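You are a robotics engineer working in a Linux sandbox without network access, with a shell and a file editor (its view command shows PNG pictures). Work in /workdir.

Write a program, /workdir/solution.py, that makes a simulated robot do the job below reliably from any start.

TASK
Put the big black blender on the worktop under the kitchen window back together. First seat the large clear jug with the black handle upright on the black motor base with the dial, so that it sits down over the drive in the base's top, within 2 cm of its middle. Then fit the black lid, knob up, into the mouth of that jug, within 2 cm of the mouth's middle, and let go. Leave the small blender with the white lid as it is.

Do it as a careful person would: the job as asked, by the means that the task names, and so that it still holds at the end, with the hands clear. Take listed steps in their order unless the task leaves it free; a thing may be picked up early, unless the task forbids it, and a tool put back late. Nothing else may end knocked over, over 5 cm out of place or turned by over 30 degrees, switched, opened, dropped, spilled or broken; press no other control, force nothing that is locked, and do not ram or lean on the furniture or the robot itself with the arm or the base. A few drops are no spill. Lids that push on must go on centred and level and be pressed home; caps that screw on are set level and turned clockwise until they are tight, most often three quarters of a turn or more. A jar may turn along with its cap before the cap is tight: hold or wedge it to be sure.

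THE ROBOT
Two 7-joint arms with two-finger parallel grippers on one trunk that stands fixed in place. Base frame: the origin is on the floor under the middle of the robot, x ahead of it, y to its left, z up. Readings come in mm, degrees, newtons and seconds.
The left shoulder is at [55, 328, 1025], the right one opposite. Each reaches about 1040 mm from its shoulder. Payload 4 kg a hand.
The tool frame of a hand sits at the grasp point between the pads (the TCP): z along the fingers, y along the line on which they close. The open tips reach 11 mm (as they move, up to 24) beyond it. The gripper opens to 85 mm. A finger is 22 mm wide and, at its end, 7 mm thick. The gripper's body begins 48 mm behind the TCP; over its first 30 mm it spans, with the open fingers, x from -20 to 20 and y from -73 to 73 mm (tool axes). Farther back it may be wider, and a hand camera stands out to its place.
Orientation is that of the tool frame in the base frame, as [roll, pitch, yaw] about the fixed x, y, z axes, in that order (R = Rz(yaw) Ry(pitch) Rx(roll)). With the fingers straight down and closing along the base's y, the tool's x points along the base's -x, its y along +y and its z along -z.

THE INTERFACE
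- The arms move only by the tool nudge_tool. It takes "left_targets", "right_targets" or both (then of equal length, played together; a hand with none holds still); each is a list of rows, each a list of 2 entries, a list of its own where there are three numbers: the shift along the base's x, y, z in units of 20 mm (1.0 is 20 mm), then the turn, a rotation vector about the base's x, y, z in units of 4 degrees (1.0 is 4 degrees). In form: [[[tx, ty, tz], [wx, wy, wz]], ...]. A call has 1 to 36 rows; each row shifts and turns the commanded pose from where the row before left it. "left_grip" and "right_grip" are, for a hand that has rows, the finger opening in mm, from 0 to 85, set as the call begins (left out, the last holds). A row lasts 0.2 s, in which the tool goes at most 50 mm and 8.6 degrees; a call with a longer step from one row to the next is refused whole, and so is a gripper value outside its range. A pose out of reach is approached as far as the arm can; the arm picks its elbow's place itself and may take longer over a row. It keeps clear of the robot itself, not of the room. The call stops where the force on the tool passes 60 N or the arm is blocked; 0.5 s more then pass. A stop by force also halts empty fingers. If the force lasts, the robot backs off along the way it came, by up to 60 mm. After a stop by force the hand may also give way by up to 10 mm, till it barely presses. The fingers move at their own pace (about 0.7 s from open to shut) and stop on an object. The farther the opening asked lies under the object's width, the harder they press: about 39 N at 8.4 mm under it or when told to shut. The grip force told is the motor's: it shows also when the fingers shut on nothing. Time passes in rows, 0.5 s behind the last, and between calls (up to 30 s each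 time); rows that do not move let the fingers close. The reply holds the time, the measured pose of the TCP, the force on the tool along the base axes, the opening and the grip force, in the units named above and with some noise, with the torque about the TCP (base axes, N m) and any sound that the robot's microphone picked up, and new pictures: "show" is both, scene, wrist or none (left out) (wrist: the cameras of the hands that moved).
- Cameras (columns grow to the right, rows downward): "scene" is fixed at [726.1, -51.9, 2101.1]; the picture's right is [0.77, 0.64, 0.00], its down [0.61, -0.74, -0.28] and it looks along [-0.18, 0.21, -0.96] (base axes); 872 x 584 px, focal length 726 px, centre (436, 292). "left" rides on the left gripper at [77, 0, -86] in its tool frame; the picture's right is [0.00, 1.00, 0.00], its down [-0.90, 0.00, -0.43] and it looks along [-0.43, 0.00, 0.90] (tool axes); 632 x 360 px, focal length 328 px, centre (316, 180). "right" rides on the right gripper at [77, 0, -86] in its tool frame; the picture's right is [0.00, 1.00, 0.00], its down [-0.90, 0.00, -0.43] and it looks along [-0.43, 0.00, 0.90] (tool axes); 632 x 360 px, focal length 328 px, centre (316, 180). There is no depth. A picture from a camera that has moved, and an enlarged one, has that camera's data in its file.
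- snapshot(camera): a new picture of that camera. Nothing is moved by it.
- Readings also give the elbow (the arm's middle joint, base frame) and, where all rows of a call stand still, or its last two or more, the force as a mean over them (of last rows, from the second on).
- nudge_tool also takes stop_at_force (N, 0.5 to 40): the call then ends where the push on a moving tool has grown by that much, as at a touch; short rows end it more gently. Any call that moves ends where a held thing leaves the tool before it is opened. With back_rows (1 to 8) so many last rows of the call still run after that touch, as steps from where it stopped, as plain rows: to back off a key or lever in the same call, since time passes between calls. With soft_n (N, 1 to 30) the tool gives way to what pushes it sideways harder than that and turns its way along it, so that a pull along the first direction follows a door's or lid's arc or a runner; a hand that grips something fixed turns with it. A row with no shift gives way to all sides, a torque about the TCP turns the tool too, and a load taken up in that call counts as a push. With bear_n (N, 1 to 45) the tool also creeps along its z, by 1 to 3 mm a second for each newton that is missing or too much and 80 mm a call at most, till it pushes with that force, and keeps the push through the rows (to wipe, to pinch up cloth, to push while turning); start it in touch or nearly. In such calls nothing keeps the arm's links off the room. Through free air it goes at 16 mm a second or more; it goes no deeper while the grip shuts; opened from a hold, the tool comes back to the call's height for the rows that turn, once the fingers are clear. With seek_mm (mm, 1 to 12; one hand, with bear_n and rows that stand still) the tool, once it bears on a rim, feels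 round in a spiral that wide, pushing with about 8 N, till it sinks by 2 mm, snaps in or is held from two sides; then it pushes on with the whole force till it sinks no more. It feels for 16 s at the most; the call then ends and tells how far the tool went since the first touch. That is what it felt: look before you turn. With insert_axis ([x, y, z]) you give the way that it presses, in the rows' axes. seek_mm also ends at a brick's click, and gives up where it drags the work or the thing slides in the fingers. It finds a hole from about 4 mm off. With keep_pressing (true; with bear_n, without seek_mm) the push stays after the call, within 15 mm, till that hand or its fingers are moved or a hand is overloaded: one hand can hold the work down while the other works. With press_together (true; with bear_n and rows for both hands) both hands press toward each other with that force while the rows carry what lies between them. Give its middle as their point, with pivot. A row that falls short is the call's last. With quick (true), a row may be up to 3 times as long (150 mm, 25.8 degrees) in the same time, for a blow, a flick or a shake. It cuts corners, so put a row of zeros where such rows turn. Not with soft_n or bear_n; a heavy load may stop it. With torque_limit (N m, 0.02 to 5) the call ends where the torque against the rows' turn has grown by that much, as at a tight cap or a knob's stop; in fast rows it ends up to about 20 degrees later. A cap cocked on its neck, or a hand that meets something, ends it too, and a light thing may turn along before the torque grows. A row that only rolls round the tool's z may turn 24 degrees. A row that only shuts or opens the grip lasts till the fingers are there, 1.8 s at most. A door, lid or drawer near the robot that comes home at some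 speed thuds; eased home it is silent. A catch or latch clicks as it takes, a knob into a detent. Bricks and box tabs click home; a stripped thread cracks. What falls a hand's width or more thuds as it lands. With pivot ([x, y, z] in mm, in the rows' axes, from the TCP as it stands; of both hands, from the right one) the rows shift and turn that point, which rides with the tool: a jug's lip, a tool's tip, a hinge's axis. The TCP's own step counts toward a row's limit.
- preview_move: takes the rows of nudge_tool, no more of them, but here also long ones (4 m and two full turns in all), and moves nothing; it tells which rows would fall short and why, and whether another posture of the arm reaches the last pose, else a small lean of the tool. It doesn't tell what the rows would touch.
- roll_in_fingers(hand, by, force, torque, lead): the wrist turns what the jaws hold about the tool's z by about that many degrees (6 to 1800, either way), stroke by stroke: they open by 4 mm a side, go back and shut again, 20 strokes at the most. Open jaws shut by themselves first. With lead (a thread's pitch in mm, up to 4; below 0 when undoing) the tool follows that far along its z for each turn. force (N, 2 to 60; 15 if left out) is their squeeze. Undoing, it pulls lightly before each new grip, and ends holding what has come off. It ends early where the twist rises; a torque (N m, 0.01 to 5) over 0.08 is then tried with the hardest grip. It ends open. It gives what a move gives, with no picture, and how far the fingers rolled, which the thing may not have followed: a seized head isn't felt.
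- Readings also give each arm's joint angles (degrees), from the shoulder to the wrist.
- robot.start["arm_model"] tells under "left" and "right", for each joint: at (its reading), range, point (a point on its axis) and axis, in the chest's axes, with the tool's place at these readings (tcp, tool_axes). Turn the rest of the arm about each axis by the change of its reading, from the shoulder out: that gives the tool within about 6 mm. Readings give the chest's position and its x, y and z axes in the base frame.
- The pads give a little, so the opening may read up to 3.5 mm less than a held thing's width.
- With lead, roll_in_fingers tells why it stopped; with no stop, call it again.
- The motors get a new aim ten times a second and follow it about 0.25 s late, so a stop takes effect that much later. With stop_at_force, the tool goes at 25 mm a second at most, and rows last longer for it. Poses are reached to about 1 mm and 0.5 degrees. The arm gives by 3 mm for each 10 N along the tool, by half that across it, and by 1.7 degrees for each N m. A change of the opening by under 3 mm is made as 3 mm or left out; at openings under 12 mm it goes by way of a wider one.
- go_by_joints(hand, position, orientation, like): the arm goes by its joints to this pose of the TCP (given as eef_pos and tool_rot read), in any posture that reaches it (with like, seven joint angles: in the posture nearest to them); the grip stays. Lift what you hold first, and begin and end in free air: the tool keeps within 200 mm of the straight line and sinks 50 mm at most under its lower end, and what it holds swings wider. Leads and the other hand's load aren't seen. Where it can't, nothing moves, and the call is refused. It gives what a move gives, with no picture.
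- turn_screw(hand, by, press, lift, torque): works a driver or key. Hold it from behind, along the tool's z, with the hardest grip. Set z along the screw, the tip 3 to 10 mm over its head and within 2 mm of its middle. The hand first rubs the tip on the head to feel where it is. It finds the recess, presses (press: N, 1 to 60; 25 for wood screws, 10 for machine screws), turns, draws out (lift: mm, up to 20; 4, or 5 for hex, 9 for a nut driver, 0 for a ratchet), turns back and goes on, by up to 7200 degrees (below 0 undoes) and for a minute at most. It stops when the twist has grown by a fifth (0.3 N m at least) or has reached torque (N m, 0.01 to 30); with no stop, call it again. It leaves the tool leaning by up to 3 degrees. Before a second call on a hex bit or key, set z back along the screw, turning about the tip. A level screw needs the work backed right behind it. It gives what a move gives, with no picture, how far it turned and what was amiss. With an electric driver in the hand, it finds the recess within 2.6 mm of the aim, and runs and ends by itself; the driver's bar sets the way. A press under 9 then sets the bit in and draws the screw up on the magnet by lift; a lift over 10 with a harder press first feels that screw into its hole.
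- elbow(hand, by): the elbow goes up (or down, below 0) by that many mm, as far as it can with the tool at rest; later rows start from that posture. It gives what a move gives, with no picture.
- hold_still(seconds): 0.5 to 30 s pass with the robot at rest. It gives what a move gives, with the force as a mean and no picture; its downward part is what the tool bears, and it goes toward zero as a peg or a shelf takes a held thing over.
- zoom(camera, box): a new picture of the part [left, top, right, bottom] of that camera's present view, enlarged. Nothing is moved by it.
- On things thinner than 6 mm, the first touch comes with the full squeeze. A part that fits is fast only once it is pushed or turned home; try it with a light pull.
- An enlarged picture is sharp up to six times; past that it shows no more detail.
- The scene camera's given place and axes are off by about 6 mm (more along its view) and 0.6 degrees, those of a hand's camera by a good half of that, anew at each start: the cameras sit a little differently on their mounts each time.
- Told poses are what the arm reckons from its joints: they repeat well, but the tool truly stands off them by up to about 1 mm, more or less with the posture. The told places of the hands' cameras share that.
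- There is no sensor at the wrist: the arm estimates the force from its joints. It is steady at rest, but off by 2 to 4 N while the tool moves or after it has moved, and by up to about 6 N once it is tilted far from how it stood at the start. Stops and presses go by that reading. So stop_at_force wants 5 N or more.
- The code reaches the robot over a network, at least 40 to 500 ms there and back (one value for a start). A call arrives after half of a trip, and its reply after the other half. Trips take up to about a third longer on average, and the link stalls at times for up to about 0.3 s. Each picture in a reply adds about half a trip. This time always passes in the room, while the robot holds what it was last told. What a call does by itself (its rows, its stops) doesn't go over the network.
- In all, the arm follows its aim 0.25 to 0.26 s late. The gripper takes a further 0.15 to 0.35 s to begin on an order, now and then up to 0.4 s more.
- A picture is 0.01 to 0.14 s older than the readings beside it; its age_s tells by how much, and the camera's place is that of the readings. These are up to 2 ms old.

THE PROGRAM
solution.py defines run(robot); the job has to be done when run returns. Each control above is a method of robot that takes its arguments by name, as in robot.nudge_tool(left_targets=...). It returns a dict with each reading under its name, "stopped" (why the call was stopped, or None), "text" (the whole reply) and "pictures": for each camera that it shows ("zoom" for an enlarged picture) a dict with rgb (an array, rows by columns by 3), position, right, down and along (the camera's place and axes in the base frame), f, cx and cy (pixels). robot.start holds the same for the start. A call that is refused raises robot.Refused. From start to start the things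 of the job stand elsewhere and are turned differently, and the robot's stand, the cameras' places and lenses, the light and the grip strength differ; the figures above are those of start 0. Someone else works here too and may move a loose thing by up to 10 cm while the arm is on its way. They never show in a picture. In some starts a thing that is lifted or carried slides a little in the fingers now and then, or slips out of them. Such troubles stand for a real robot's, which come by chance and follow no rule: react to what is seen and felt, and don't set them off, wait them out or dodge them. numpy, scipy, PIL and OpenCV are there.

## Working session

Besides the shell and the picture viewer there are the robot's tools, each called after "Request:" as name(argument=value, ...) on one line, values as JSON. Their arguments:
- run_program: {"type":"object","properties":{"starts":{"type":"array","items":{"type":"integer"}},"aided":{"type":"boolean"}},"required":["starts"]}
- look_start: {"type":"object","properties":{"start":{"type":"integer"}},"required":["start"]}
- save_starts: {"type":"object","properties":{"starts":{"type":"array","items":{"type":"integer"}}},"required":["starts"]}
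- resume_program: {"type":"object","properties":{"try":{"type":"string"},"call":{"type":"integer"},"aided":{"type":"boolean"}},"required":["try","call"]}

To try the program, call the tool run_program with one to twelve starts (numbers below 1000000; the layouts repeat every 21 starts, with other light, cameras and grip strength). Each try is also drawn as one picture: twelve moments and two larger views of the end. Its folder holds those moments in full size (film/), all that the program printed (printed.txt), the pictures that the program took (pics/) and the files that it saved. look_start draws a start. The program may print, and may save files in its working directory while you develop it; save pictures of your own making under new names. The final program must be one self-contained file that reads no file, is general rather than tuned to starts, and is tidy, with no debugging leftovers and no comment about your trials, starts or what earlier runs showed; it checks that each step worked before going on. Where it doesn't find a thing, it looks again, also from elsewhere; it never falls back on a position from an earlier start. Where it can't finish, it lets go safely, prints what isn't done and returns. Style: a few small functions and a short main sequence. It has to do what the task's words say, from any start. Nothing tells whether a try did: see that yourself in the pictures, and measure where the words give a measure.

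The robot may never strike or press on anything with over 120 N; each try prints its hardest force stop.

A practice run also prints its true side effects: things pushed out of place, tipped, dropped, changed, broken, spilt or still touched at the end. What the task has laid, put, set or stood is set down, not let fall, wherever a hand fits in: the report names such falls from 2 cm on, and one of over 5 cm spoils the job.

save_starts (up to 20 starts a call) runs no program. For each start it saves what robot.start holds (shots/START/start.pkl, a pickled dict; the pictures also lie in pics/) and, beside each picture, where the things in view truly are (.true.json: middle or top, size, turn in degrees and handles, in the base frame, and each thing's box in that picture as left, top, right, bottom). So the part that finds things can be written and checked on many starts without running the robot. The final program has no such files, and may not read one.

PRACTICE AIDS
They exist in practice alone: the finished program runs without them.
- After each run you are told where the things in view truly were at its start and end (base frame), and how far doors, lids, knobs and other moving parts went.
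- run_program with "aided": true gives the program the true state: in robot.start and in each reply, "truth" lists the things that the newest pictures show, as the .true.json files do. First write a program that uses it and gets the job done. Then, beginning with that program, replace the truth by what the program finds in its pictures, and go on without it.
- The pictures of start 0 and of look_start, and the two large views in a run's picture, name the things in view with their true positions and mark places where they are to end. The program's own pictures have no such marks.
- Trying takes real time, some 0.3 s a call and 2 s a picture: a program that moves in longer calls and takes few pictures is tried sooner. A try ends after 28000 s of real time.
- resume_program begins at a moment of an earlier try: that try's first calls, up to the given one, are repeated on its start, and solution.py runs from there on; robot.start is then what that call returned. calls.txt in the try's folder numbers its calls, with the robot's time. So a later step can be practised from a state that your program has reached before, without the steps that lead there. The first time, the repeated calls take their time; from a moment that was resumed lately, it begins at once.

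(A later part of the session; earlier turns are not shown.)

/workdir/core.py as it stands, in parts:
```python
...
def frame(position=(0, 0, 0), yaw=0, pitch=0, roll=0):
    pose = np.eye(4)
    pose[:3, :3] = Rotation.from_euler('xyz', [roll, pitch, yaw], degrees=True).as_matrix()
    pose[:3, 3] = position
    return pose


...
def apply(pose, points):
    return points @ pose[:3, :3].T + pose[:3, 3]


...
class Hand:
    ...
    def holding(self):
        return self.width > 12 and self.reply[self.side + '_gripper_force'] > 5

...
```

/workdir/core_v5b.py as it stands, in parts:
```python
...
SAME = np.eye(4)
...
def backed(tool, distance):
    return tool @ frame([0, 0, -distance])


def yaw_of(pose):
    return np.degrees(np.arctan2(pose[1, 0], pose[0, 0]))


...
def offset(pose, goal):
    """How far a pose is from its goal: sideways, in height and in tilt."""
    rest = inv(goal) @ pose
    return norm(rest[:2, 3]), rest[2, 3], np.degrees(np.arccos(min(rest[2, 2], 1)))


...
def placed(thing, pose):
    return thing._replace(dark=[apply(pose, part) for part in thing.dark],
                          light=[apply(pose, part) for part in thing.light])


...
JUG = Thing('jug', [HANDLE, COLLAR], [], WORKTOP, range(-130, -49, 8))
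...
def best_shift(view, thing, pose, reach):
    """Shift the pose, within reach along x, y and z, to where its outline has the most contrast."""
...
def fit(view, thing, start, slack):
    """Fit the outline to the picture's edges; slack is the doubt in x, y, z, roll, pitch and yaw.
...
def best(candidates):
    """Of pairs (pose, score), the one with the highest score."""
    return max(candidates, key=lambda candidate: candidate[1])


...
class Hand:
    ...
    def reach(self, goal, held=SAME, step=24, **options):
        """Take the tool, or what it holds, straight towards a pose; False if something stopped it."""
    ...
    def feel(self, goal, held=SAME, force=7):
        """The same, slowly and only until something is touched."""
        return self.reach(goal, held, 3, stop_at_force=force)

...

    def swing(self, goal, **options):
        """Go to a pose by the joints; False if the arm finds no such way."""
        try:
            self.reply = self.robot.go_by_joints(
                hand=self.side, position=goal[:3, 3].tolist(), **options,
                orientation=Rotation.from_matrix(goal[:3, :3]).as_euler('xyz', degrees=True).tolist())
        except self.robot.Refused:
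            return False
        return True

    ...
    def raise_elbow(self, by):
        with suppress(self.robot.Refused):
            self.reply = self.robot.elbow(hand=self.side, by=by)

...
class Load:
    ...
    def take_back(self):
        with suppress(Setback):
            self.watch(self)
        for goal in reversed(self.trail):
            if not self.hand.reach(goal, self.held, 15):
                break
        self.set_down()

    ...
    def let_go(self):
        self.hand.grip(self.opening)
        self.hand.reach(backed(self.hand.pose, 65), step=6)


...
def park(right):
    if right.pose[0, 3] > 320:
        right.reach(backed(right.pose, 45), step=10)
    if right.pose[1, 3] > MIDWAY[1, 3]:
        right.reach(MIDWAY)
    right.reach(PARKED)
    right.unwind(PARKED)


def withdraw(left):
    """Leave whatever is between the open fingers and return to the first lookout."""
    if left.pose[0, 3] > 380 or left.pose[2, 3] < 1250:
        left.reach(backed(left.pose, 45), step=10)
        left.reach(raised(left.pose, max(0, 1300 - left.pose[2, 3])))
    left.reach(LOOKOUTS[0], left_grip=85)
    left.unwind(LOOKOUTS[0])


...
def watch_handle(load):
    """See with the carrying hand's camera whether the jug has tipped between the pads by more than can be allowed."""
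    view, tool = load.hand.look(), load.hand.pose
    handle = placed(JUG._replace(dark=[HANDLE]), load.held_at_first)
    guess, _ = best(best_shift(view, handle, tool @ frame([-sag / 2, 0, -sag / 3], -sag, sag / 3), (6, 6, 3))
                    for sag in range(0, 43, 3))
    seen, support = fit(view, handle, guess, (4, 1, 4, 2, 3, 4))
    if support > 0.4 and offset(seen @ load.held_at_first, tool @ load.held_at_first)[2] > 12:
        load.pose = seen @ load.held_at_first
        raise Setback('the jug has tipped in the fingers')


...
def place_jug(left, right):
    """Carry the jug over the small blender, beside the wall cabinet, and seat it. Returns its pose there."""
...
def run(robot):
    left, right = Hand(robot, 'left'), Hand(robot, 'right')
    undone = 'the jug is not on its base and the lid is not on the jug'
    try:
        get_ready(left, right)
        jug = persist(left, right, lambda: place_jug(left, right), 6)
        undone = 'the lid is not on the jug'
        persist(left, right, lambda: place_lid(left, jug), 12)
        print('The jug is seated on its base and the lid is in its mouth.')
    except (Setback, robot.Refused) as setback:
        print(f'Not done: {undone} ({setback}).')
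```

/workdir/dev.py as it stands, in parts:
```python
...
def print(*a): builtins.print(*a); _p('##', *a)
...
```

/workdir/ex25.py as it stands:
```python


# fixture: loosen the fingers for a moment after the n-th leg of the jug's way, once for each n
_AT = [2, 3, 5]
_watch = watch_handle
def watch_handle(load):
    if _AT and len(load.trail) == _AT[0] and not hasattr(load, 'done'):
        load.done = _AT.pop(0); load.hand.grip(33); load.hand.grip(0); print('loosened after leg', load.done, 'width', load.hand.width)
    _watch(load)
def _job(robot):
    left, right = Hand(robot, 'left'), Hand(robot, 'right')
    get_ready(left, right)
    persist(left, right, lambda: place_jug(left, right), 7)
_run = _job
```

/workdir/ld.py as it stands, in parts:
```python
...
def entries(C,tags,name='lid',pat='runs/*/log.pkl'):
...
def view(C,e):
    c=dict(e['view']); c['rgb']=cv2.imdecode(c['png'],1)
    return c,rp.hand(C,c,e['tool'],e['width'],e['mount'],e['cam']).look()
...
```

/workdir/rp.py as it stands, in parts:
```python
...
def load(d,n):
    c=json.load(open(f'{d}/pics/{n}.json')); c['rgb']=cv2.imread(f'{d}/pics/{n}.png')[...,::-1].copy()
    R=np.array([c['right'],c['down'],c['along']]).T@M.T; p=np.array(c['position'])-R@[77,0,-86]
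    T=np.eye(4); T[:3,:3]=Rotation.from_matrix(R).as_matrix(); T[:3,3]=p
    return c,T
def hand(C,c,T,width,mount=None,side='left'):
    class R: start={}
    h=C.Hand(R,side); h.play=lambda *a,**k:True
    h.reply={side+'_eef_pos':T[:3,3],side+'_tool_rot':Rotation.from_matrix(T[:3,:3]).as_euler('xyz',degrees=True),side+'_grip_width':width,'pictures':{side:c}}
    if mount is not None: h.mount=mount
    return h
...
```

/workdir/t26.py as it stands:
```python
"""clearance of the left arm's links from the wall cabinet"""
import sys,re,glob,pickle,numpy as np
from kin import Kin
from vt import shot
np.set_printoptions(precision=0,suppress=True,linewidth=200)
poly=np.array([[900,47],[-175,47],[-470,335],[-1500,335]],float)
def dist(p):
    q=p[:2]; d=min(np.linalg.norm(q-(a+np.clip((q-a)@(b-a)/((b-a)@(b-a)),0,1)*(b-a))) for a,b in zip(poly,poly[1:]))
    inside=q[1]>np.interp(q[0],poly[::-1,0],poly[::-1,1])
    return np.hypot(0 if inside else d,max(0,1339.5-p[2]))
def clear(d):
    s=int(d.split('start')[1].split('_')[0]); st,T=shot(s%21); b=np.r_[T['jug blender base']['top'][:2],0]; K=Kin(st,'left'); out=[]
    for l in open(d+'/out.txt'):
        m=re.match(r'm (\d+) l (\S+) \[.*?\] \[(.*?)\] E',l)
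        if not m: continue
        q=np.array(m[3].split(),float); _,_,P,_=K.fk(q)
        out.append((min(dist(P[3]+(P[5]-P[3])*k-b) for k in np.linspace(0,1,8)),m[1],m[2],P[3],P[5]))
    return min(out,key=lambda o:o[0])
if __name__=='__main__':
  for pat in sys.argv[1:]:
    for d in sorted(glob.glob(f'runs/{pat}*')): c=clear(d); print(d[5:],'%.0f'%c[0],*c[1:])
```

```bash
cd /workdir && cmp core.py core_v5b.py && cp core.py solution.py; for s in 13 5; do echo == $s; grep "^hand\|##\|take_back\|set_down\|let_go\|search jug\|!!" runs/058_start$s/out.txt | sed 's/ E \[[^]]*\]//; s/STOP.*/STOP/' | tr -s ' ' | cut -c1-130; done; python3 t26.py 058
```

```text
== 13
see 3 search jug sup 0.77 true [546 152 925] y-90 t0 err [ 0.1 -2.3 -0. ] y0.1 t0.0
hand 11 sup 0.96 tip 2.0 w19 G25 true [546 142 942] y-90 t3 err [ 4. -1.1 -0.6] y-1.5 t2.5
## loosened after leg 2 width 28.0
hand 12 sup 0.79 tip 29.5 w28 G24 true [ 551 44 1111] y-107 t30 err [-6.4 -0.5 -2. ] y4.8 t29.8
hand 13 sup 0.79 tip 29.8 w28 G24 true [ 551 43 1111] y-108 t30 err [-6.2 -1.3 -1.6] y4.4 t30.1
m 85 l take_back [ 557 55 1333] [ -79 -29 -114 96 86 51 13] F [-2 -3 -5] w28 
m 88 l take_back [ 557 55 1153] [ -89 -43 -129 110 96 56 -20] F [-2 -2 -3] w28 
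m 90 l set_down [ 557 55 1131] [ -89 -46 -129 111 96 56 -23] F [-3 -2 -2] w28 STOP
m 93 l set_down [ 557 54 1133] [ -89 -46 -129 111 96 56 -23] F [-1 -3 0] w44 
m 97 l let_go [ 495 37 1126] [ -88 -41 -143 114 92 70 -20] F [-2 -2 2] w45 
## Trying again: the jug has tipped in the fingers.
see 15 search jug sup 0.81 true [553 154 925] y-93 t0 err [ 0.1 -2. -0. ] y0.1 t0.0
hand 23 sup 0.96 tip 2.6 w19 G25 true [552 144 943] y-93 t3 err [ 4.4 -1.2 -0.3] y-2.0 t2.6
hand 24 sup 0.73 tip 27.6 w28 G16 true [ 553 60 1110] y-103 t27 err [ 7.1 -4.9 2.9] y-5.4 t27.3
hand 25 sup 0.76 tip 27.8 w28 G15 true [ 553 60 1110] y-103 t27 err [ 7.3 -4.8 3.3] y-5.4 t27.3
m 171 l take_back [ 564 59 1328] [ -76 -29 -109 94 79 45 18] F [-2 -1 -4] w28 
m 174 l take_back [ 564 59 1151] [ -88 -41 -127 111 96 51 -19] F [-3 0 -4] w28 
m 177 l set_down [ 564 59 1131] [ -88 -44 -127 112 96 50 -23] F [-2 -2 -3] w28 STOP
m 179 l set_down [ 564 58 1131] [ -88 -44 -127 111 96 50 -22] F [-3 -4 7] w43 
m 182 l let_go [ 564 58 1131] [ -88 -44 -127 111 95 50 -22] F [-2 -2 2] w44 STOP
## Trying again: the jug has tipped in the fingers.
see 27 search jug sup 0.79 true [547 155 925] y-88 t0 err [ 0.7 -2.1 -0. ] y0.2 t0.0
hand 35 sup 0.98 tip 2.1 w19 G25 true [549 146 942] y-88 t3 err [ 3.5 -1.7 -0.4] y-1.9 t2.5
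hand 36 sup 0.91 tip 2.6 w20 G25 true [ 561 141 1121] y-98 t3 err [-3.9 -2. -1.1] y1.6 t3.2
## loosened after leg 3 width 28.4
hand 37 sup 0.83 tip 31.5 w28 G23 true [ 553 271 1215] y-105 t31 err [-5.1 -3.7 0.4] y2.3 t31.8
hand 38 sup 0.85 tip 31.5 w28 G23 true [ 553 271 1215] y-105 t31 err [-5.7 -3.6 0.2] y2.7 t31.7
m 268 l take_back [ 553 286 1437] [ -3 -13 -26 106 98 37 30] F [-2 -2 -4] w28 
m 272 l take_back [ 562 58 1332] [ 28 24 -45 94 111 96 24] F [ 0 -2 -4] w29 
m 275 l take_back [ 562 58 1151] [ 40 38 -29 109 111 102 -6] F [-2 -2 -3] w29 
m 277 l set_down [ 562 58 1138] [ 41 39 -29 110 111 103 -8] F [-2 -1 -3] w30 STOP
m 280 l set_down [ 562 59 1132] [ 42 39 -27 110 111 102 -10] F [-1 -2 1] w46 
m 284 l let_go [ 500 40 1126] [ 57 37 -17 113 100 102 -14] F [-2 -2 2] w46 
## Trying again: the jug has tipped in the fingers.
see 40 search jug sup 0.83 true [557 158 925] y-93 t0 err [-0.2 -1.6 -0. ] y0.8 t0.0
hand 48 sup 1.00 tip 2.3 w19 G24 true [558 149 942] y-93 t3 err [ 1.1 -2.7 -0.8] y-0.8 t2.7
hand 49 sup 0.85 tip 2.1 w20 G25 true [ 557 148 1121] y-93 t3 err [ 5. -0.8 -0. ] y-1.4 t2.5
hand 50 sup 0.98 tip 2.7 w20 G25 true [ 544 369 1225] y-92 t3 err [ 0.3 -1.2 0.3] y-0.8 t2.9
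hand 51 sup 0.96 tip 2.9 w20 G25 true [ 819 371 1225] y-92 t3 err [-0.8 -2.9 0.1] y-0.5 t2.8
## loosened after leg 5 width 24.8
hand 52 sup 0.86 tip 13.5 w25 G22 true [ 827 333 1102] y-104 t14 err [-12.4 -1.2 -0.4] y7.2 t13.8
hand 53 sup 0.86 tip 13.3 w25 G22 true [ 827 333 1102] y-104 t14 err [-12.5 -0.8 -0.4] y7.4 t13.7
m 378 l take_back [ 830 292 1331] [ 0 26 -18 82 129 35 -9] F [ 0 0 -4] w25 
m 381 l take_back [ 829 293 1442] [ 3 23 -15 65 98 27 26] F [-1 -1 -5] w25 
m 386 l take_back [ 556 293 1442] [ 3 -14 -16 105 94 30 18] F [-2 -2 -5] w26 
m 390 l take_back [ 567 66 1336] [ 25 14 -40 100 108 78 3] F [-1 0 -4] w26 
m 393 l take_back [ 565 67 1157] [ 31 32 -36 118 118 96 -26] F [-1 -2 -5] w26 
m 395 l set_down [ 565 66 1143] [ 32 34 -36 118 118 97 -27] F [-2 -1 -3] w26 STOP
m 398 l set_down [ 565 66 1138] [ 32 35 -36 118 118 98 -28] F [-1 -2 3] w42 
m 404 l let_go [ 502 57 1133] [ 42 34 -35 123 109 103 -33] F [-2 -2 0] w42 
## Trying again: the jug has tipped in the fingers.
see 55 search jug sup 0.85 true [564 158 925] y-101 t0 err [ 0.3 -2.3 -0. ] y0.4 t0.0
hand 63 sup 0.99 tip 2.5 w19 G25 true [560 149 942] y-101 t3 err [ 3.9 -2. -1.3] y-1.5 t2.4
hand 64 sup 0.84 tip 2.4 w20 G24 true [ 562 147 1121] y-101 t3 err [ 3.9 -1. 0. ] y-2.0 t2.3
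hand 65 sup 0.98 tip 3.0 w20 G25 true [ 546 373 1228] y-91 t3 err [-0.4 -2.4 -0.5] y-0.9 t2.8
hand 66 sup 0.93 tip 3.1 w20 G24 true [ 817 371 1229] y-90 t3 err [ 3.6 -2.4 -2.3] y-2.3 t3.3
hand 67 sup 0.97 tip 3.2 w20 G25 true [ 816 366 1114] y-94 t3 err [ 0.8 -1.1 -1.5] y0.2 t3.2
hand 70 sup 0.99 tip 3.2 w20 G25 true [ 803 390 1098] y-89 t0 err [ 2.6 -1.2 -1.6] y-0.1 t0.5
hand 72 sup 0.78 tip 8.0 w23 G18 true [ 783 418 1094] y-91 t2 err [-16.1 -12.5 -5. ] y5.8 t4.0
m 543 l let_go [ 738 323 1291] [-116 -40 -92 98 28 -13 45] F [-2 -1 2] w36 
== 5
see 3 search jug sup 0.74 true [548 -78 925] y-90 t0 err [ 3.6 -2.1 0.1] y-0.3 t0.0
hand 11 sup 0.98 tip 2.2 w19 G38 true [548 -89 942] y-90 t3 err [ 3. -1.1 -0.2] y-1.4 t2.5
## loosened after leg 2 width 31.2
hand 12 sup 0.76 tip 34.1 w31 G30 true [ 558 -198 1113] y-110 t33 err [-8.4 -4.5 0.5] y2.9 t34.5
hand 13 sup 0.76 tip 33.8 w31 G30 true [ 558 -198 1113] y-110 t33 err [-5.9 -4.2 0.4] y1.7 t34.2
m 100 l take_back [ 560 -176 1330] [75 49 12 43 87 84 44] F [ 1 3 -7] w32 
m 103 l take_back [ 560 -177 1150] [77 57 14 61 88 84 19] F [-1 3 -6] w32 
m 106 l set_down [ 561 -177 1129] [77 58 14 62 87 84 17] F [ 2 2 -4] w32 STOP
m 109 l set_down [ 560 -177 1129] [77 58 14 62 87 84 16] F [ 1 1 -1] w48 
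m 115 l let_go [ 499 -195 1120] [82 59 13 62 85 90 16] F [ 1 2 -1] w48 
## Trying again: the jug has tipped in the fingers.
see 15 search jug sup 0.77 true [557 -76 925] y-94 t0 err [ 3.2 -2.3 0. ] y-0.2 t0.0
## Trying again: the jug is not where it was expected.
see 19 search jug sup 0.76 true [569 23 925] y-96 t0 err [ 3.2 -1.7 0. ] y-0.2 t0.0
hand 27 sup 0.97 tip 2.4 w19 G38 true [569 13 942] y-96 t3 err [ 2. -2.9 -1.2] y-1.1 t2.9
hand 28 sup 0.81 tip 2.3 w20 G37 true [ 570 13 1121] y-96 t3 err [ 1.4 -1.6 -0.4] y-1.1 t2.6
## loosened after leg 3 width 30.8
hand 29 sup 0.79 tip 31.1 w31 G31 true [ 607 278 1216] y-107 t30 err [-8.8 -4.6 -0.2] y3.7 t31.2
hand 30 sup 0.78 tip 31.0 w31 G30 true [ 607 278 1216] y-107 t30 err [-9.1 -4.5 -0.3] y4.0 t31.2
m 246 l take_back [ 610 289 1436] [ 28 -4 2 101 106 43 26] F [ 0 3 -7] w31 
m 252 l take_back [ 571 -77 1332] [ 58 29 -12 79 105 81 24] F [ 1 4 -8] w31 
m 256 l take_back [ 573 -75 1150] [ 59 42 -10 94 109 88 -3] F [-2 4 -7] w30 
m 258 l set_down [ 572 -76 1139] [ 59 43 -10 94 109 89 -4] F [ 0 3 -6] w30 STOP
m 261 l set_down [ 572 -75 1132] [ 59 43 -10 94 109 89 -5] F [ 0 2 -1] w46 
m 267 l let_go [ 508 -85 1126] [ 65 43 -12 98 104 95 -7] F [ 1 4 -1] w46 
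## Trying again: the jug has tipped in the fingers.
see 32 search jug sup 0.81 true [586 24 925] y-106 t0 err [ 3.1 -2.2 -0. ] y0.4 t0.0
hand 40 sup 0.95 tip 2.5 w19 G38 true [584 16 943] y-105 t2 err [ 1.8 -2.6 -1.3] y-1.8 t2.2
hand 41 sup 0.70 tip 9.0 w21 G37 true [ 585 -5 1116] y-115 t8 err [-3.3 -6.7 -2.2] y-1.2 t9.1
hand 42 sup 0.91 tip 9.2 w21 G38 true [ 606 356 1221] y-99 t8 err [-3.6 -4.3 -0.7] y0.4 t9.1
hand 43 sup 0.95 tip 3.6 w20 G38 true [ 877 372 1226] y-98 t3 err [-1.9 -3.6 -0.8] y0.6 t3.6
## loosened after leg 5 width 26.9
hand 44 sup 0.76 tip 18.1 w27 G35 true [ 882 319 1103] y-107 t18 err [-16.7 -1.2 -2.2] y9.2 t18.5
hand 45 sup 0.78 tip 18.0 w27 G34 true [ 882 319 1103] y-107 t18 err [-14.6 -1. -2.1] y8.1 t18.4
m 373 l take_back [ 882 292 1330] [ 47 52 83 73 40 -12 27] F [ 1 3 -7] w27 
m 376 l take_back [ 882 292 1439] [30 34 41 55 57 10 43] F [ 0 4 -8] w26 
m 381 l take_back [ 607 295 1442] [111 27 126 103 62 -5 36] F [ 1 4 -7] w26 
m 389 l take_back [ 570 -68 1334] [ 98 78 132 93 92 -36 -46] F [ 0 4 -7] w27 
m 393 l take_back [ 565 -77 1158] [100 100 126 108 74 -33 -47] F [-9 -4 -2] w26 
m 396 l set_down [ 563 -78 1133] [100 104 126 109 73 -34 -49] F [-2 2 -5] w27 STOP
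m 397 l set_down [ 561 -81 1136] [100 104 126 109 73 -34 -49] F [-1 1 0] w43 STOP
m 398 l set_down [ 562 -80 1134] [100 105 127 109 73 -35 -50] F [0 1 0] w43 
m 403 l let_go [ 498 -74 1127] [ 98 116 145 115 79 -54 -60] F [-1 3 0] w43 
## Trying again: the jug has tipped in the fingers.
!! left hand out of reach, approached as far as the arm can: row 15 (row 15: the arm would meet the robot's body; short by 10.0 mm
see 47 search jug sup 0.88 true [598 6 925] y-120 t0 err [ 2.8 -2.3 -0. ] y0.7 t0.0
hand 55 sup 0.96 tip 3.0 w19 G38 true [594 -3 943] y-119 t3 err [-2.3 -2.6 -1.8] y-1.1 t3.1
hand 56 sup 0.79 tip 3.0 w19 G38 true [ 595 -4 1122] y-120 t3 err [-3.5 -1.5 -1. ] y-0.8 t3.2
hand 57 sup 0.80 tip 6.3 w25 G28 true [ 603 358 1224] y-101 t6 err [-3.5 -1.7 -0.7] y3.0 t6.1
hand 58 sup 0.87 tip 9.0 w25 G28 true [ 881 354 1223] y-102 t8 err [-12.5 -6.3 -3. ] y4.5 t9.2
hand 59 sup 0.90 tip 8.7 w24 G28 true [ 880 352 1111] y-102 t8 err [-4.7 -3.6 -1.6] y1.6 t8.7
hand 62 sup 0.76 tip 8.6 w24 G28 true [ 857 387 1096] y-91 t1 err [-14.5 -4.6 -3.2] y8.0 t1.1
hand 64 sup 0.77 tip 10.7 w22 G28 true [ 832 427 1097] y-86 t2 err [-12.9 -6.6 -5.2] y6.4 t1.9
m 573 l let_go [ 787 325 1291] [-128 -36 -107 90 24 -11 54] F [ 0 3 -1] w37 
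058_start13 131 107 withdraw [  -1.  632. 1312.] [  66.  385. 1496.]
058_start5 128 125 withdraw [  23.  635. 1312.] [  68.  382. 1492.]
```

```bash
cd /workdir && grep -n "^m 1[789][0-9] " runs/058_start13/out.txt | cut -c1-260; echo; grep "^m 3[789][0-9] \|^m 4[012][0-9] " runs/058_start5/out.txt | cut -c1-250; ls runs/058_start5/film; cat > t48.py <<'EOF'
import core as C, ld, rp, pickle, numpy as np
from numpy.linalg import inv
from scipy.spatial.transform import Rotation
def true_jug(K):
    j=K['blender jug']; m=K['jug blender jug mouth']['top']
    if j['tilt']<=0: return C.frame([m[0],m[1],m[2]-227],j['yaw'])
    src=np.array([[0,0,227],[108,0,141],[27.5,0,117.5]]); dst=np.array([m,j['handles'][0],j['centre']])
    R,_=Rotation.align_vectors(dst-dst.mean(0),src-src.mean(0)); T=np.eye(4); T[:3,:3]=R.as_matrix(); T[:3,3]=dst.mean(0)-R.apply(src.mean(0)); return T
if __name__=='__main__':
  for d,i,e,call in ld.entries(C,('watch_handle',),'jug','runs/05[6-9]*/log.pkl'):
    tool=e['tool']; held=inv(tool)@call[1]; G=true_jug(e['known'])
    a=rp.six(inv(tool)@G@inv(held)); b=rp.six(inv(tool)@call[4]@inv(held))
    if abs(a[5])>4.5: print(d,i,'w%.0f'%e['width'],'true',a,'seen',b)
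EOF
python3 -W ignore t48.py
```

```text
66:m 171 l take_back [ 564   59 1328] [ -76  -29 -109   94   79   45   18] E [  -3  127 1388] F [-2 -1 -4] w28 
67:m 174 l take_back [ 564   59 1151] [ -88  -41 -127  111   96   51  -19] E [  35   50 1338] F [-3  0 -4] w28 
68:m 177 l set_down [ 564   59 1131] [ -88  -44 -127  112   96   50  -23] E [  36   35 1325] F [-2 -2 -3] w28 STOP stopped in row 10 (left hand): the force on the tool changed by as much as was asked; the 
69:m 179 l set_down [ 564   58 1131] [ -88  -44 -127  111   96   50  -22] E [  36   36 1325] F [-3 -4  7] w43 
70:m 182 l let_go [ 564   58 1131] [ -88  -44 -127  111   95   50  -22] E [  36   36 1325] F [-2 -2  2] w44 STOP stopped in row 1 (left hand): the arm was blocked (hand on something outside); the command
72:m 183 l withdraw [ 520   47 1129] [ -87  -40 -136  114   93   60  -20] E [  29   60 1347] F [ 0 -1  2] w44 
73:m 185 l withdraw [ 521   47 1300] [ -82  -21 -133  100   88   64   12] E [  23  175 1415] F [-2 -2  2] w44 
74:m 190 l withdraw [ 329  379 1331] [ -98   46 -173  101   61   96  -53] E [   1  629 1316] F [-2 -1  0] w85 

m 373 l take_back [ 882  292 1330] [ 47  52  83  73  40 -12  27] E [ 295   94 1282] F [ 1  3 -7] w27 
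m 376 l take_back [ 882  292 1439] [30 34 41 55 57 10 43] E [ 270  215 1371] F [ 0  4 -8] w26 
m 381 l take_back [ 607  295 1442] [111  27 126 103  62  -5  36] E [   4  139 1396] F [ 1  4 -7] w26 
m 389 l take_back [ 570  -68 1334] [ 98  78 132  93  92 -36 -46] E [  18  -80 1111] F [ 0  4 -7] w27 
m 393 l take_back [ 565  -77 1158] [100 100 126 108  74 -33 -47] E [  4 -80 948] F [-9 -4 -2] w26 
m 396 l set_down [ 563  -78 1133] [100 104 126 109  73 -34 -49] E [  4 -74 920] F [-2  2 -5] w27 STOP stopped in row 11 (left hand): the arm was blocked; the commanded pose is now the measured
m 397 l set_down [ 561  -81 1136] [100 104 126 109  73 -34 -49] E [  3 -74 920] F [-1  1  0] w43 STOP stopped in row 1 (left hand): the arm was blocked (hand on something outside); the command
m 398 l set_down [ 562  -80 1134] [100 105 127 109  73 -35 -50] E [  8 -72 912] F [0 1 0] w43 
m 403 l let_go [ 498  -74 1127] [ 98 116 145 115  79 -54 -60] E [ 21 -44 835] F [-1  3  0] w43 
m 405 l withdraw [ 480  -74 1126] [ 98 119 150 116  80 -59 -62] E [ 28 -36 820] F [ 0  5 -2] w43 STOP stopped in row 4 (left hand): the arm was blocked (arm near the robot's body); the command
m 408 l withdraw [ 480  -73 1299] [ 98  93 153 103  86 -58 -50] E [  20  -88 1000] F [0 4 0] w43 
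m 412 l withdraw [ 377  242 1321] [ 98  60 175 111 114 -88 -95] E [  27  -35 1232] F [ 1  3 -1] w85 
00_0s.png
01_29s.png
02_57s.png
03_84s.png
04_109s.png
05_142s.png
06_199s.png
07_252s.png
08_316s.png
09_393s.png
10_507s.png
11_603s.png
057_start139 2 w21 true [ -4.7  -1.3 -20.8   4.8   2.6 -11.7] seen [ -4.3  -0.1 -20.8   3.6   2.3 -13. ]
057_start139 3 w21 true [ -4.5  -0.6 -21.1   4.6   2.6 -11.8] seen [ -4.    0.5 -21.4   3.5   2.  -12.9]
058_start13 12 w28 true [-12.8   2.4  -0.9  -3.5  14.9 -30.8] seen [-10.2   3.4  -5.5  -3.2  10.6 -30. ]
058_start13 13 w28 true [-13.    2.4  -1.8  -3.2  15.5 -30.8] seen [-10.5   3.2  -4.7  -3.4  11.7 -30.4]
058_start13 24 w28 true [-12.9   1.8 -11.    0.3   8.  -27.2] seen [-12.1  -0.6 -10.2   1.1  12.7 -27.9]
058_start13 25 w28 true [-13.1   1.7 -10.6   0.3   8.  -27.3] seen [-12.6  -1.   -9.8   1.1  12.7 -28. ]
058_start13 37 w28 true [-12.5   3.2  -2.1  -1.   12.9 -31.3] seen [-11.7   2.9  -4.2  -1.5  10.8 -32. ]
058_start13 38 w28 true [-12.5   3.2  -2.1  -1.   12.9 -31.3] seen [-11.7   3.   -4.5  -1.5  10.4 -32. ]
058_start13 52 w25 true [ -5.4   2.   -3.5   0.2  13.1 -13.6] seen [ -4.3   1.9  -8.2  -0.6   6.2 -13.6]
058_start13 53 w25 true [ -5.4   1.9  -3.5   0.2  13.1 -13.6] seen [ -4.2   1.9  -8.4  -0.6   5.9 -13.5]
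058_start13 72 w23 true [  0.3  -1.6 -12.3   2.7   8.3  -5.4] seen [  1.4  -0.8 -14.2  -0.7   3.   -8. ]
058_start5 12 w31 true [-14.4   2.5  -5.5  -1.1  14.9 -33.4] seen [-14.6   2.8  -5.2  -3.   12.4 -34.9]
058_start5 13 w31 true [-14.4   2.5  -5.5  -1.1  14.9 -33.4] seen [-14.2   2.6  -5.1  -2.5  13.5 -34.6]
058_start5 29 w31 true [-13.2   2.5  -4.7  -1.   14.3 -30.4] seen [-12.5   2.8  -5.7  -2.5  11.  -31.6]
058_start5 30 w31 true [-13.1   2.6  -4.6  -1.   14.3 -30.4] seen [-12.4   3.   -5.7  -2.5  10.8 -31.6]
058_start5 41 w21 true [-1.9  0.1 -0.8 -0.4  8.4 -7.9] seen [ 1.   0.5 -2.7 -0.6  9.6 -9. ]
058_start5 42 w21 true [-4.7 -0.9 -1.3  0.5  8.6 -8.6] seen [-2.9 -1.3 -0.4 -0.7  8.3 -9.3]
058_start5 44 w27 true [ -6.8  -0.3  -1.9  -0.8  16.  -18.2] seen [ -5.5   1.5  -6.3  -2.4   7.4 -18.2]
058_start5 45 w27 true [ -6.8  -0.3  -1.9  -0.8  16.  -18.2] seen [ -5.6   1.3  -5.8  -2.2   8.3 -18.2]
058_start5 57 w25 true [  1.   -1.9 -11.9   2.6  10.3  -6.2] seen [  3.7  -1.6 -14.4   2.8   7.3  -6.1]
058_start5 58 w25 true [ -0.7  -3.5 -13.9   3.3  11.1  -7.3] seen [ -0.   -2.6 -14.1   0.7   7.   -9.1]
058_start5 59 w24 true [ -0.2  -2.8 -12.9   2.7  11.4  -8.1] seen [  1.3  -2.3 -12.9   1.7   9.9  -8.8]
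058_start5 62 w24 true [ -0.3  -2.8 -13.5   3.3  12.1  -8.4] seen [  2.7  -0.6 -18.    1.9   4.2  -8.5]
058_start5 64 w22 true [ -1.1  -3.6 -14.8   5.7   9.4  -9. ] seen [  0.8  -0.6 -17.2   3.7   3.3 -10.2]
```

```bash
cd /workdir && python3 - <<'EOF'
s=open('core_v5b.py').read()
def rep(a,b,n=1):
    global s
    assert s.count(a)==n,(a,s.count(a))
    s=s.replace(a,b)
rep('''    def swing(self, goal, **options):''','''    def retreat(self, goal, held=SAME, step=10):
        """Go back by a way that was free before; after a stop the hand feels its way on."""
        return self.reach(goal, held, step) or self.feel(goal, held, 15)

    def swing(self, goal, **options):''')
rep('''            if not self.hand.reach(goal, self.held, 15):
                break
''','''            if not self.hand.retreat(goal, self.held, 15):
                break
            self.hand.raise_elbow(200)
''')
rep('self.hand.reach(backed(self.hand.pose, 65), step=6)','self.hand.retreat(backed(self.hand.pose, 65), step=6)')
rep('right.reach(backed(right.pose, 45), step=10)','right.retreat(backed(right.pose, 45))')
rep('left.reach(backed(left.pose, 45), step=10)','left.retreat(backed(left.pose, 45))')
rep('''    guess, _ = best(best_shift(view, handle, tool @ frame([-sag / 2, 0, -sag / 3], -sag, sag / 3), (6, 6, 3))
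                    for sag in range(0, 43, 3))
    seen, support = fit(view, handle, guess, (4, 1, 4, 2, 3, 4))
    if support > 0.4 and offset(seen @ load.held_at_first, tool @ load.held_at_first)[2] > 12:
''','''    slides = [frame([-0.4 * sag, 0, -min(sag, 6)], -sag, min(sag, 13)) for sag in range(0, 43, 3)]
    guess, _ = best(best_shift(view, handle, tool @ slide, (8, 6, 3)) for slide in slides)
    seen, support = fit(view, handle, guess, (4, 2, 5, 2, 2, 4))
    if support > 0.4 and yaw_of(inv(tool) @ seen) < -12:
''')
rep('place_jug(left, right), 6)','place_jug(left, right), 8)')
open('core_v5c.py','w').write(s)
EOF
cat > t49.py <<'EOF'
import core_v5c as C, ld, rp, pickle, numpy as np
from numpy.linalg import inv
from t48 import true_jug
def measure(view,tool,held):
    handle = C.placed(C.JUG._replace(dark=[C.HANDLE]), held)
    slides = [C.frame([-0.4 * sag, 0, -min(sag, 6)], -sag, min(sag, 13)) for sag in range(0, 43, 3)]
    guess, _ = C.best(C.best_shift(view, handle, tool @ slide, (8, 6, 3)) for slide in slides)
    return C.fit(view, handle, guess, (4, 2, 5, 2, 2, 4))
R=[];N=[]
for d,i,e,call in ld.entries(C,('watch_handle',),'jug','runs/05[6-9]*/log.pkl'):
    tool=e['tool']; held=inv(tool)@call[1]; G=true_jug(e['known']); c,v=ld.view(C,e)
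    seen,sup=measure(v,tool,held); a=rp.six(inv(tool)@G@inv(held)); b=rp.six(inv(tool)@seen)
    if abs(a[5])>11: R.append([rp.six(inv(G)@call[4]),rp.six(inv(G)@seen@held)]); print(d,i,'sup %.2f'%sup,R[-1][1])
    else: N.append([sup,b[5]-a[5],b[5]])
print('rms old/new',np.sqrt((np.array(R)**2).mean(0))); np.set_printoptions(precision=2); print(len(N),np.percentile(N,[0,10,50,90,100],axis=0).T)
EOF
python3 -W ignore t49.py
```

```text
057_start139 2 sup 0.84 [ 7.4 12.3 -4.1 -1.5 -2.1 -9.4]
057_start139 3 sup 0.85 [ 6.9 12.4 -4.1 -1.6 -2.  -9.5]
058_start13 12 sup 0.79 [ 1.1 -2.5 -2.   0.8  0.4  1.9]
058_start13 13 sup 0.78 [ 2.  -4.  -2.2  0.4  0.   2.7]
058_start13 24 sup 0.76 [ 4.2  9.3  0.3 -0.1 -0.6 -5.4]
058_start13 25 sup 0.80 [ 4.2 10.   0.  -0.  -0.6 -5.8]
058_start13 37 sup 0.82 [ 4.4  1.5 -1.2 -0.1 -0.9 -1.2]
058_start13 38 sup 0.84 [ 4.2 -0.7 -1.2  0.  -0.8  0.1]
058_start13 52 sup 0.84 [ 2.8  0.8  1.   0.3 -0.2 -0.2]
058_start13 53 sup 0.86 [ 2.6  0.7  1.   0.3 -0.2 -0.1]
058_start5 12 sup 0.78 [ 6.1 -4.  -2.2 -0.9 -1.7  1. ]
058_start5 13 sup 0.76 [ 5.4 -4.  -2.1 -0.8 -1.4  1.3]
058_start5 29 sup 0.79 [ 5.4 -4.8 -2.4 -0.4 -1.2  2.1]
058_start5 30 sup 0.78 [ 5.4 -5.5 -2.4 -0.3 -1.1  2.5]
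058_start5 44 sup 0.83 [ 3.8 -0.5 -2.3 -0.3 -0.8 -0.1]
058_start5 45 sup 0.82 [ 4.2 -2.8 -1.9 -0.3 -0.9  1.1]
rms old/new [[4.6 8.6 2.3 0.6 0.9 4.7]
 [4.7 6.2 2.2 0.7 1.1 4.1]]
46 [[  0.73   0.81   0.95   0.98   1.  ]
 [ -1.84  -0.74  -0.09   0.61   1.31]
 [-10.83  -8.04  -2.74  -1.91  -0.8 ]]
```

```bash
cd /workdir && sed -i "s/return self.width > 12 and self.reply/return self.width > 5 and self.reply/" core_v5c.py && cp core_v5c.py core.py && python3 - <<'EOF'
s=open('ex25.py').read()
s=s.replace('_AT = [2, 3, 5]','_AT = [5]').split('def _job')[0]
open('ex26.py','w').write(s)
EOF
cat core.py dev.py ex26.py > solution.py; python3 -c "import solution"; rm -f out.txt
```

```text
(no output)
```

Request:
run_program(starts=[5,11,19,20], aided=true)

```text
start 5: the program ran to its end; ended at 425 s after 174 calls; force stops 0; side effects: none; picture: runs/059_start5/film.png
truly, at the start (base frame, mm): blender jug middle [548.0, -105.0, 1043.0], turned -90.0 degrees; jug blender base top [830.0, 425.0, 1080.0], turned -90.0 degrees; blender lid middle [566.0, 333.0, 946.0], turned -68.0 degrees; jug blender jug mouth top [548.0, -78.0, 1152.0], turned -90.0 degrees; dishwasher tablet middle [401.0, 572.0, 937.0], turned 1.0 degrees; dishwasher tablet dish middle [418.0, 586.0, 935.0], turned 0.0 degrees; jug blender paddle middle [548.0, -78.0, 943.0], turned to 0.0 degrees (shut 0.0, open 360.0); air fryer right start button middle [714.0, -170.0, 1189.0], slid to -0.0 (shut 0.0, open 2.0); jug blender speed dial middle [728.0, 425.0, 985.0], turned to 0.0 degrees (shut 0.0, open 120.0); blender cup middle [760.0, 250.0, 1138.0], turned -90.0 degrees; cup lid middle [760.0, 250.0, 1213.0], turned -90.0 degrees; personal blender middle [760.0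, 250.0, 1004.0], turned -90.0 degrees; strawberry middle [626.0, 644.0, 944.0], turned -88.0 degrees; air fryer heat dial middle [707.0, -45.0, 1189.0], turned to 0.0 degrees (shut 0.0, open 210.0)
truly, at the end (base frame, mm): blender jug middle [831.0, 401.0, 1198.0], turned -89.0 degrees; jug blender base top [830.0, 425.0, 1080.0], turned -90.0 degrees; blender lid middle [826.0, 427.0, 1328.0], turned -84.0 degrees; jug blender jug mouth top [831.0, 429.0, 1307.0], turned -89.0 degrees; dishwasher tablet middle [401.0, 572.0, 937.0], turned 1.0 degrees
truly, parts that move: jug blender paddle turns from 0 (shut) to 360 (open) degrees: 0 at the start, -1.3 to 0 on the way, -1.2 at the end; air fryer right start button slides from 0 (shut) to 2 (open) mm: -0 at the start, -0 to -0 on the way, -0 at the end; jug blender speed dial turns from 0 (shut) to 120 (open) degrees: 0 at the start, 0 to 0 on the way, 0 at the end; air fryer heat dial turns from 0 (shut) to 210 (open) degrees: 0 at the start, 0 to 0 on the way, 0 at the end; air fryer left start button slides from 0 (shut) to 2 (open) mm: -0 at the start, -0 to -0 on the way, -0 at the end; air fryer right basket slides from 0 (shut) to 200 (open) mm: 0 at the start, 0 to 0 on the way, 0 at the end; air fryer left basket slides from 0 (shut) to 200 (open) mm: 0 at the start, 0 to 0 on the way, 0 at the end; kitchen top drawer slides from 0 (shut) to 390 (open) mm: 0 at the start, 0 to 0 on the way, 0 at the end
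loosened after leg 5 width 27.7
Trying again: the jug has tipped in the fingers.
The jug is seated on its base and the lid is in its mouth.

start 11: the program ran to its end; ended at 459 s after 179 calls; force stops 0; side effects: blender jug tipped; mini jug tipped; mini lid on the floor; mini jug was pushed out of place; mini lid was pushed out of place; blender jug was dropped, not set down; picture: runs/059_start11/film.png
truly, at the start (base frame, mm): blender jug middle [517.0, 31.0, 1043.0], turned -90.0 degrees; jug blender base top [730.0, 525.0, 1080.0], turned -90.0 degrees; blender lid middle [472.0, 504.0, 946.0], turned -166.0 degrees; jug blender jug mouth top [517.0, 58.0, 1152.0], turned -90.0 degrees; personal blender mix button middle [608.0, 350.0, 1000.0], slid to -0.0 (shut 0.0, open 2.0); blender cup middle [660.0, 350.0, 1138.0], turned -90.0 degrees; cup lid middle [660.0, 350.0, 1213.0], turned -90.0 degrees; personal blender middle [660.0, 350.0, 1004.0], turned -90.0 degrees; paper towel roll middle [670.0, -500.0, 1073.0], turned -90.0 degrees; jug blender speed dial middle [628.0, 525.0, 985.0], turned to 0.0 degrees (shut 0.0, open 120.0); jug blender paddle middle [517.0, 58.0, 943.0], turned to 0.0 degrees (shut 0.0, open 360.0); air fryer heat dial middle [607.0, 55.0, 1189.0], turned to 0.0 degrees (shut 0.0, open 210.0); paper towel stand middle [670.0, -500.0, 1082.0], turned -90.0 degrees; dishwasher tablet middle [301.0, 672.0, 937.0], turned 1.0 degrees; air fryer left basket middle [701.0, 151.0, 1002.0], slid to 0.0 (shut 0.0, open 200.0); dishwasher tablet dish middle [318.0, 686.0, 935.0], turned 0.0 degrees
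truly, at the end (base frame, mm): jug blender base top [730.0, 525.0, 1080.0], turned -90.0 degrees; blender lid middle [472.0, 504.0, 946.0], turned -166.0 degrees; air fryer left start button middle [614.0, 180.0, 1189.0], slid to -0.0 (shut 0.0, open 2.0); personal blender mix button middle [608.0, 350.0, 1000.0], slid to -0.0 (shut 0.0, open 2.0); paper towel roll middle [670.0, -500.0, 1073.0], turned -90.0 degrees; air fryer heat dial middle [607.0, 55.0, 1189.0], turned to 0.0 degrees (shut 0.0, open 210.0)
truly, parts that move: personal blender mix button slides from 0 (shut) to 2 (open) mm: -0 at the start, -0 to -0 on the way, -0 at the end; jug blender speed dial turns from 0 (shut) to 120 (open) degrees: 0 at the start, 0 to 0 on the way, 0 at the end; jug blender paddle turns from 0 (shut) to 360 (open) degrees: 0 at the start, -1.4 to 2.4 on the way, 2.3 at the end; air fryer heat dial turns from 0 (shut) to 210 (open) degrees: 0 at the start, 0 to 0 on the way, 0 at the end; air fryer left basket slides from 0 (shut) to 200 (open) mm: 0 at the start, 0 to 0 on the way, -0 at the end; air fryer left start button slides from 0 (shut) to 2 (open) mm: -0 at the start, -0 to -0 on the way, -0 at the end; personal blender paddle turns from 0 (shut) to 360 (open) degrees: 0 at the start, 0 to 0 on the way, 0 at the end; air fryer right start button slides from 0 (shut) to 2 (open) mm: -0 at the start, -0 to -0 on the way, -0 at the end
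loosened after leg 5 width 26.9
Trying again: the jug has tipped in the fingers.
Trying again: the jug is not to be seen.
Trying again: the jug is not to be seen.
Trying again: the jug is not to be seen.
Trying again: the jug is not to be seen.
Trying again: the jug is not to be seen.
Trying again: the jug is not to be seen.
Not done: the jug is not on its base and the lid is not on the jug (the jug is not to be seen).

start 19: the program ran to its end; ended at 386 s after 178 calls; force stops 0; side effects: none; picture: runs/059_start19/film.png
truly, at the start (base frame, mm): blender jug middle [568.0, 297.0, 1043.0], turned -90.0 degrees; jug blender base top [780.0, 475.0, 1080.0], turned -90.0 degrees; blender lid middle [563.0, 526.0, 946.0], turned 99.0 degrees; jug blender jug mouth top [568.0, 324.0, 1152.0], turned -90.0 degrees; jug blender paddle middle [568.0, 324.0, 943.0], turned to 0.0 degrees (shut 0.0, open 360.0); blender cup middle [710.0, 300.0, 1138.0], turned -90.0 degrees; dishwasher tablet middle [351.0, 622.0, 937.0], turned 1.0 degrees; cup lid middle [710.0, 300.0, 1213.0], turned -90.0 degrees; dishwasher tablet dish middle [368.0, 636.0, 935.0], turned 0.0 degrees; air fryer left start button middle [664.0, 130.0, 1189.0], slid to -0.0 (shut 0.0, open 2.0); personal blender middle [710.0, 300.0, 1004.0], turned -90.0 degrees; jug blender speed dial middle [678.0, 475.0, 985.0], turned to 0.0 degrees (shut 0.0, open 120.0); paper towel roll middle [720.0, -550.0, 1073.0], turned -90.0 degrees; air fryer heat dial middle [657.0, 5.0, 1189.0], turned to 0.0 degrees (shut 0.0, open 210.0); paper towel stand middle [720.0, -550.0, 1082.0], turned -90.0 degrees; jug blender middle [780.0, 475.0, 1006.0], turned -90.0 degrees
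truly, at the end (base frame, mm): blender jug middle [783.0, 449.0, 1198.0], turned -91.0 degrees; jug blender base top [780.0, 475.0, 1080.0], turned -90.0 degrees; blender lid middle [782.0, 478.0, 1328.0], turned 91.0 degrees; jug blender jug mouth top [783.0, 477.0, 1307.0], turned -91.0 degrees; cup lid middle [710.0, 300.0, 1213.0], turned -90.0 degrees; air fryer left start button middle [664.0, 130.0, 1189.0], slid to -0.0 (shut 0.0, open 2.0); blender cup middle [710.0, 300.0, 1138.0], turned -90.0 degrees
truly, parts that move: jug blender paddle turns from 0 (shut) to 360 (open) degrees: 0 at the start, -0.2 to 0.7 on the way, 0.7 at the end; air fryer left start button slides from 0 (shut) to 2 (open) mm: -0 at the start, -0 to -0 on the way, -0 at the end; jug blender speed dial turns from 0 (shut) to 120 (open) degrees: 0 at the start, 0 to 0 on the way, 0 at the end; air fryer heat dial turns from 0 (shut) to 210 (open) degrees: 0 at the start, 0 to 0 on the way, 0 at the end; personal blender paddle turns from 0 (shut) to 360 (open) degrees: 0 at the start, 0 to 0 on the way, 0 at the end; personal blender mix button slides from 0 (shut) to 2 (open) mm: -0 at the start, -0 to -0 on the way, -0 at the end; air fryer left basket slides from 0 (shut) to 200 (open) mm: 0 at the start, 0 to 0 on the way, 0 at the end; corner bowl cupboard door turns from 0 (shut) to 105 (open) degrees: 0 at the start, 0 to 0 on the way, 0 at the end
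loosened after leg 5 width 25.9
Trying again: the jug has tipped in the fingers.
The jug is seated on its base and the lid is in its mouth.

start 20: the program ran to its end; ended at 384 s after 179 calls; force stops 0; side effects: blender jug tipped; blender jug was dropped, not set down; picture: runs/059_start20/film.png
truly, at the start (base frame, mm): blender jug middle [474.0, 96.0, 1043.0], turned -90.0 degrees; jug blender base top [730.0, 425.0, 1080.0], turned -90.0 degrees; blender lid middle [505.0, 480.0, 946.0], turned 77.0 degrees; jug blender jug mouth top [474.0, 123.0, 1152.0], turned -90.0 degrees; personal blender mix button middle [608.0, 250.0, 1000.0], slid to -0.0 (shut 0.0, open 2.0); blender cup middle [660.0, 250.0, 1138.0], turned -90.0 degrees; jug blender paddle middle [474.0, 123.0, 943.0], turned to 0.0 degrees (shut 0.0, open 360.0); jug blender speed dial middle [628.0, 425.0, 985.0], turned to 0.0 degrees (shut 0.0, open 120.0); cup lid middle [660.0, 250.0, 1213.0], turned -90.0 degrees; dishwasher tablet middle [301.0, 572.0, 937.0], turned 1.0 degrees; dishwasher tablet dish middle [318.0, 586.0, 935.0], turned 0.0 degrees; personal blender middle [660.0, 250.0, 1004.0], turned -90.0 degrees; air fryer left start button middle [614.0, 80.0, 1189.0], slid to -0.0 (shut 0.0, open 2.0); air fryer heat dial middle [607.0, -45.0, 1189.0], turned to 0.0 degrees (shut 0.0, open 210.0); jug blender middle [730.0, 425.0, 1006.0], turned -90.0 degrees; strawberry middle [526.0, 644.0, 944.0], turned -88.0 degrees
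truly, at the end (base frame, mm): blender jug middle [240.0, 263.0, 61.0], turned -161.0 degrees; jug blender base top [730.0, 425.0, 1080.0], turned -90.0 degrees; blender lid middle [567.0, 508.0, 946.0], turned 67.0 degrees; jug blender jug mouth top [229.0, 375.0, 68.0], turned -161.0 degrees; cup lid middle [660.0, 249.0, 1213.0], turned -82.0 degrees; blender cup middle [659.0, 249.0, 1138.0], turned -82.0 degrees; personal blender paddle middle [659.0, 249.0, 1093.0], turned to 0.2 degrees (shut 0.0, open 360.0); air fryer left start button middle [614.0, 80.0, 1189.0], slid to -0.0 (shut 0.0, open 2.0); dishwasher tablet middle [301.0, 572.0, 937.0], turned 1.0 degrees; corner bowl cupboard door middle [372.0, 624.0, 1701.0], turned to 0.0 degrees (shut 0.0, open 105.0); dishwasher tablet dish middle [318.0, 586.0, 935.0], turned 0.0 degrees
truly, parts that move: personal blender mix button slides from 0 (shut) to 2 (open) mm: -0 at the start, -0 to -0 on the way, -0 at the end; jug blender paddle turns from 0 (shut) to 360 (open) degrees: 0 at the start, -1 to 0.3 on the way, -0.8 at the end; jug blender speed dial turns from 0 (shut) to 120 (open) degrees: 0 at the start, 0 to 0 on the way, 0 at the end; air fryer left start button slides from 0 (shut) to 2 (open) mm: -0 at the start, -0 to -0 on the way, -0 at the end; air fryer heat dial turns from 0 (shut) to 210 (open) degrees: 0 at the start, 0 to 0 on the way, 0 at the end; air fryer right basket slides from 0 (shut) to 200 (open) mm: 0 at the start, 0 to 0 on the way, 0 at the end; corner bowl cupboard door turns from 0 (shut) to 105 (open) degrees: 0 at the start, 0 to 0 on the way, 0 at the end; personal blender paddle turns from 0 (shut) to 360 (open) degrees: 0 at the start, 0 to 0.2 on the way,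 0.2 at the end
loosened after leg 5 width 27.6
Trying again: the jug has tipped in the fingers.
Trying again: the jug is not to be seen.
Trying again: the jug is not to be seen.
Trying again: the jug is not to be seen.
Trying again: the jug is not to be seen.
Trying again: the jug is not to be seen.
Trying again: the jug is not to be seen.
Not done: the jug is not on its base and the lid is not on the jug (the jug is not to be seen).
```

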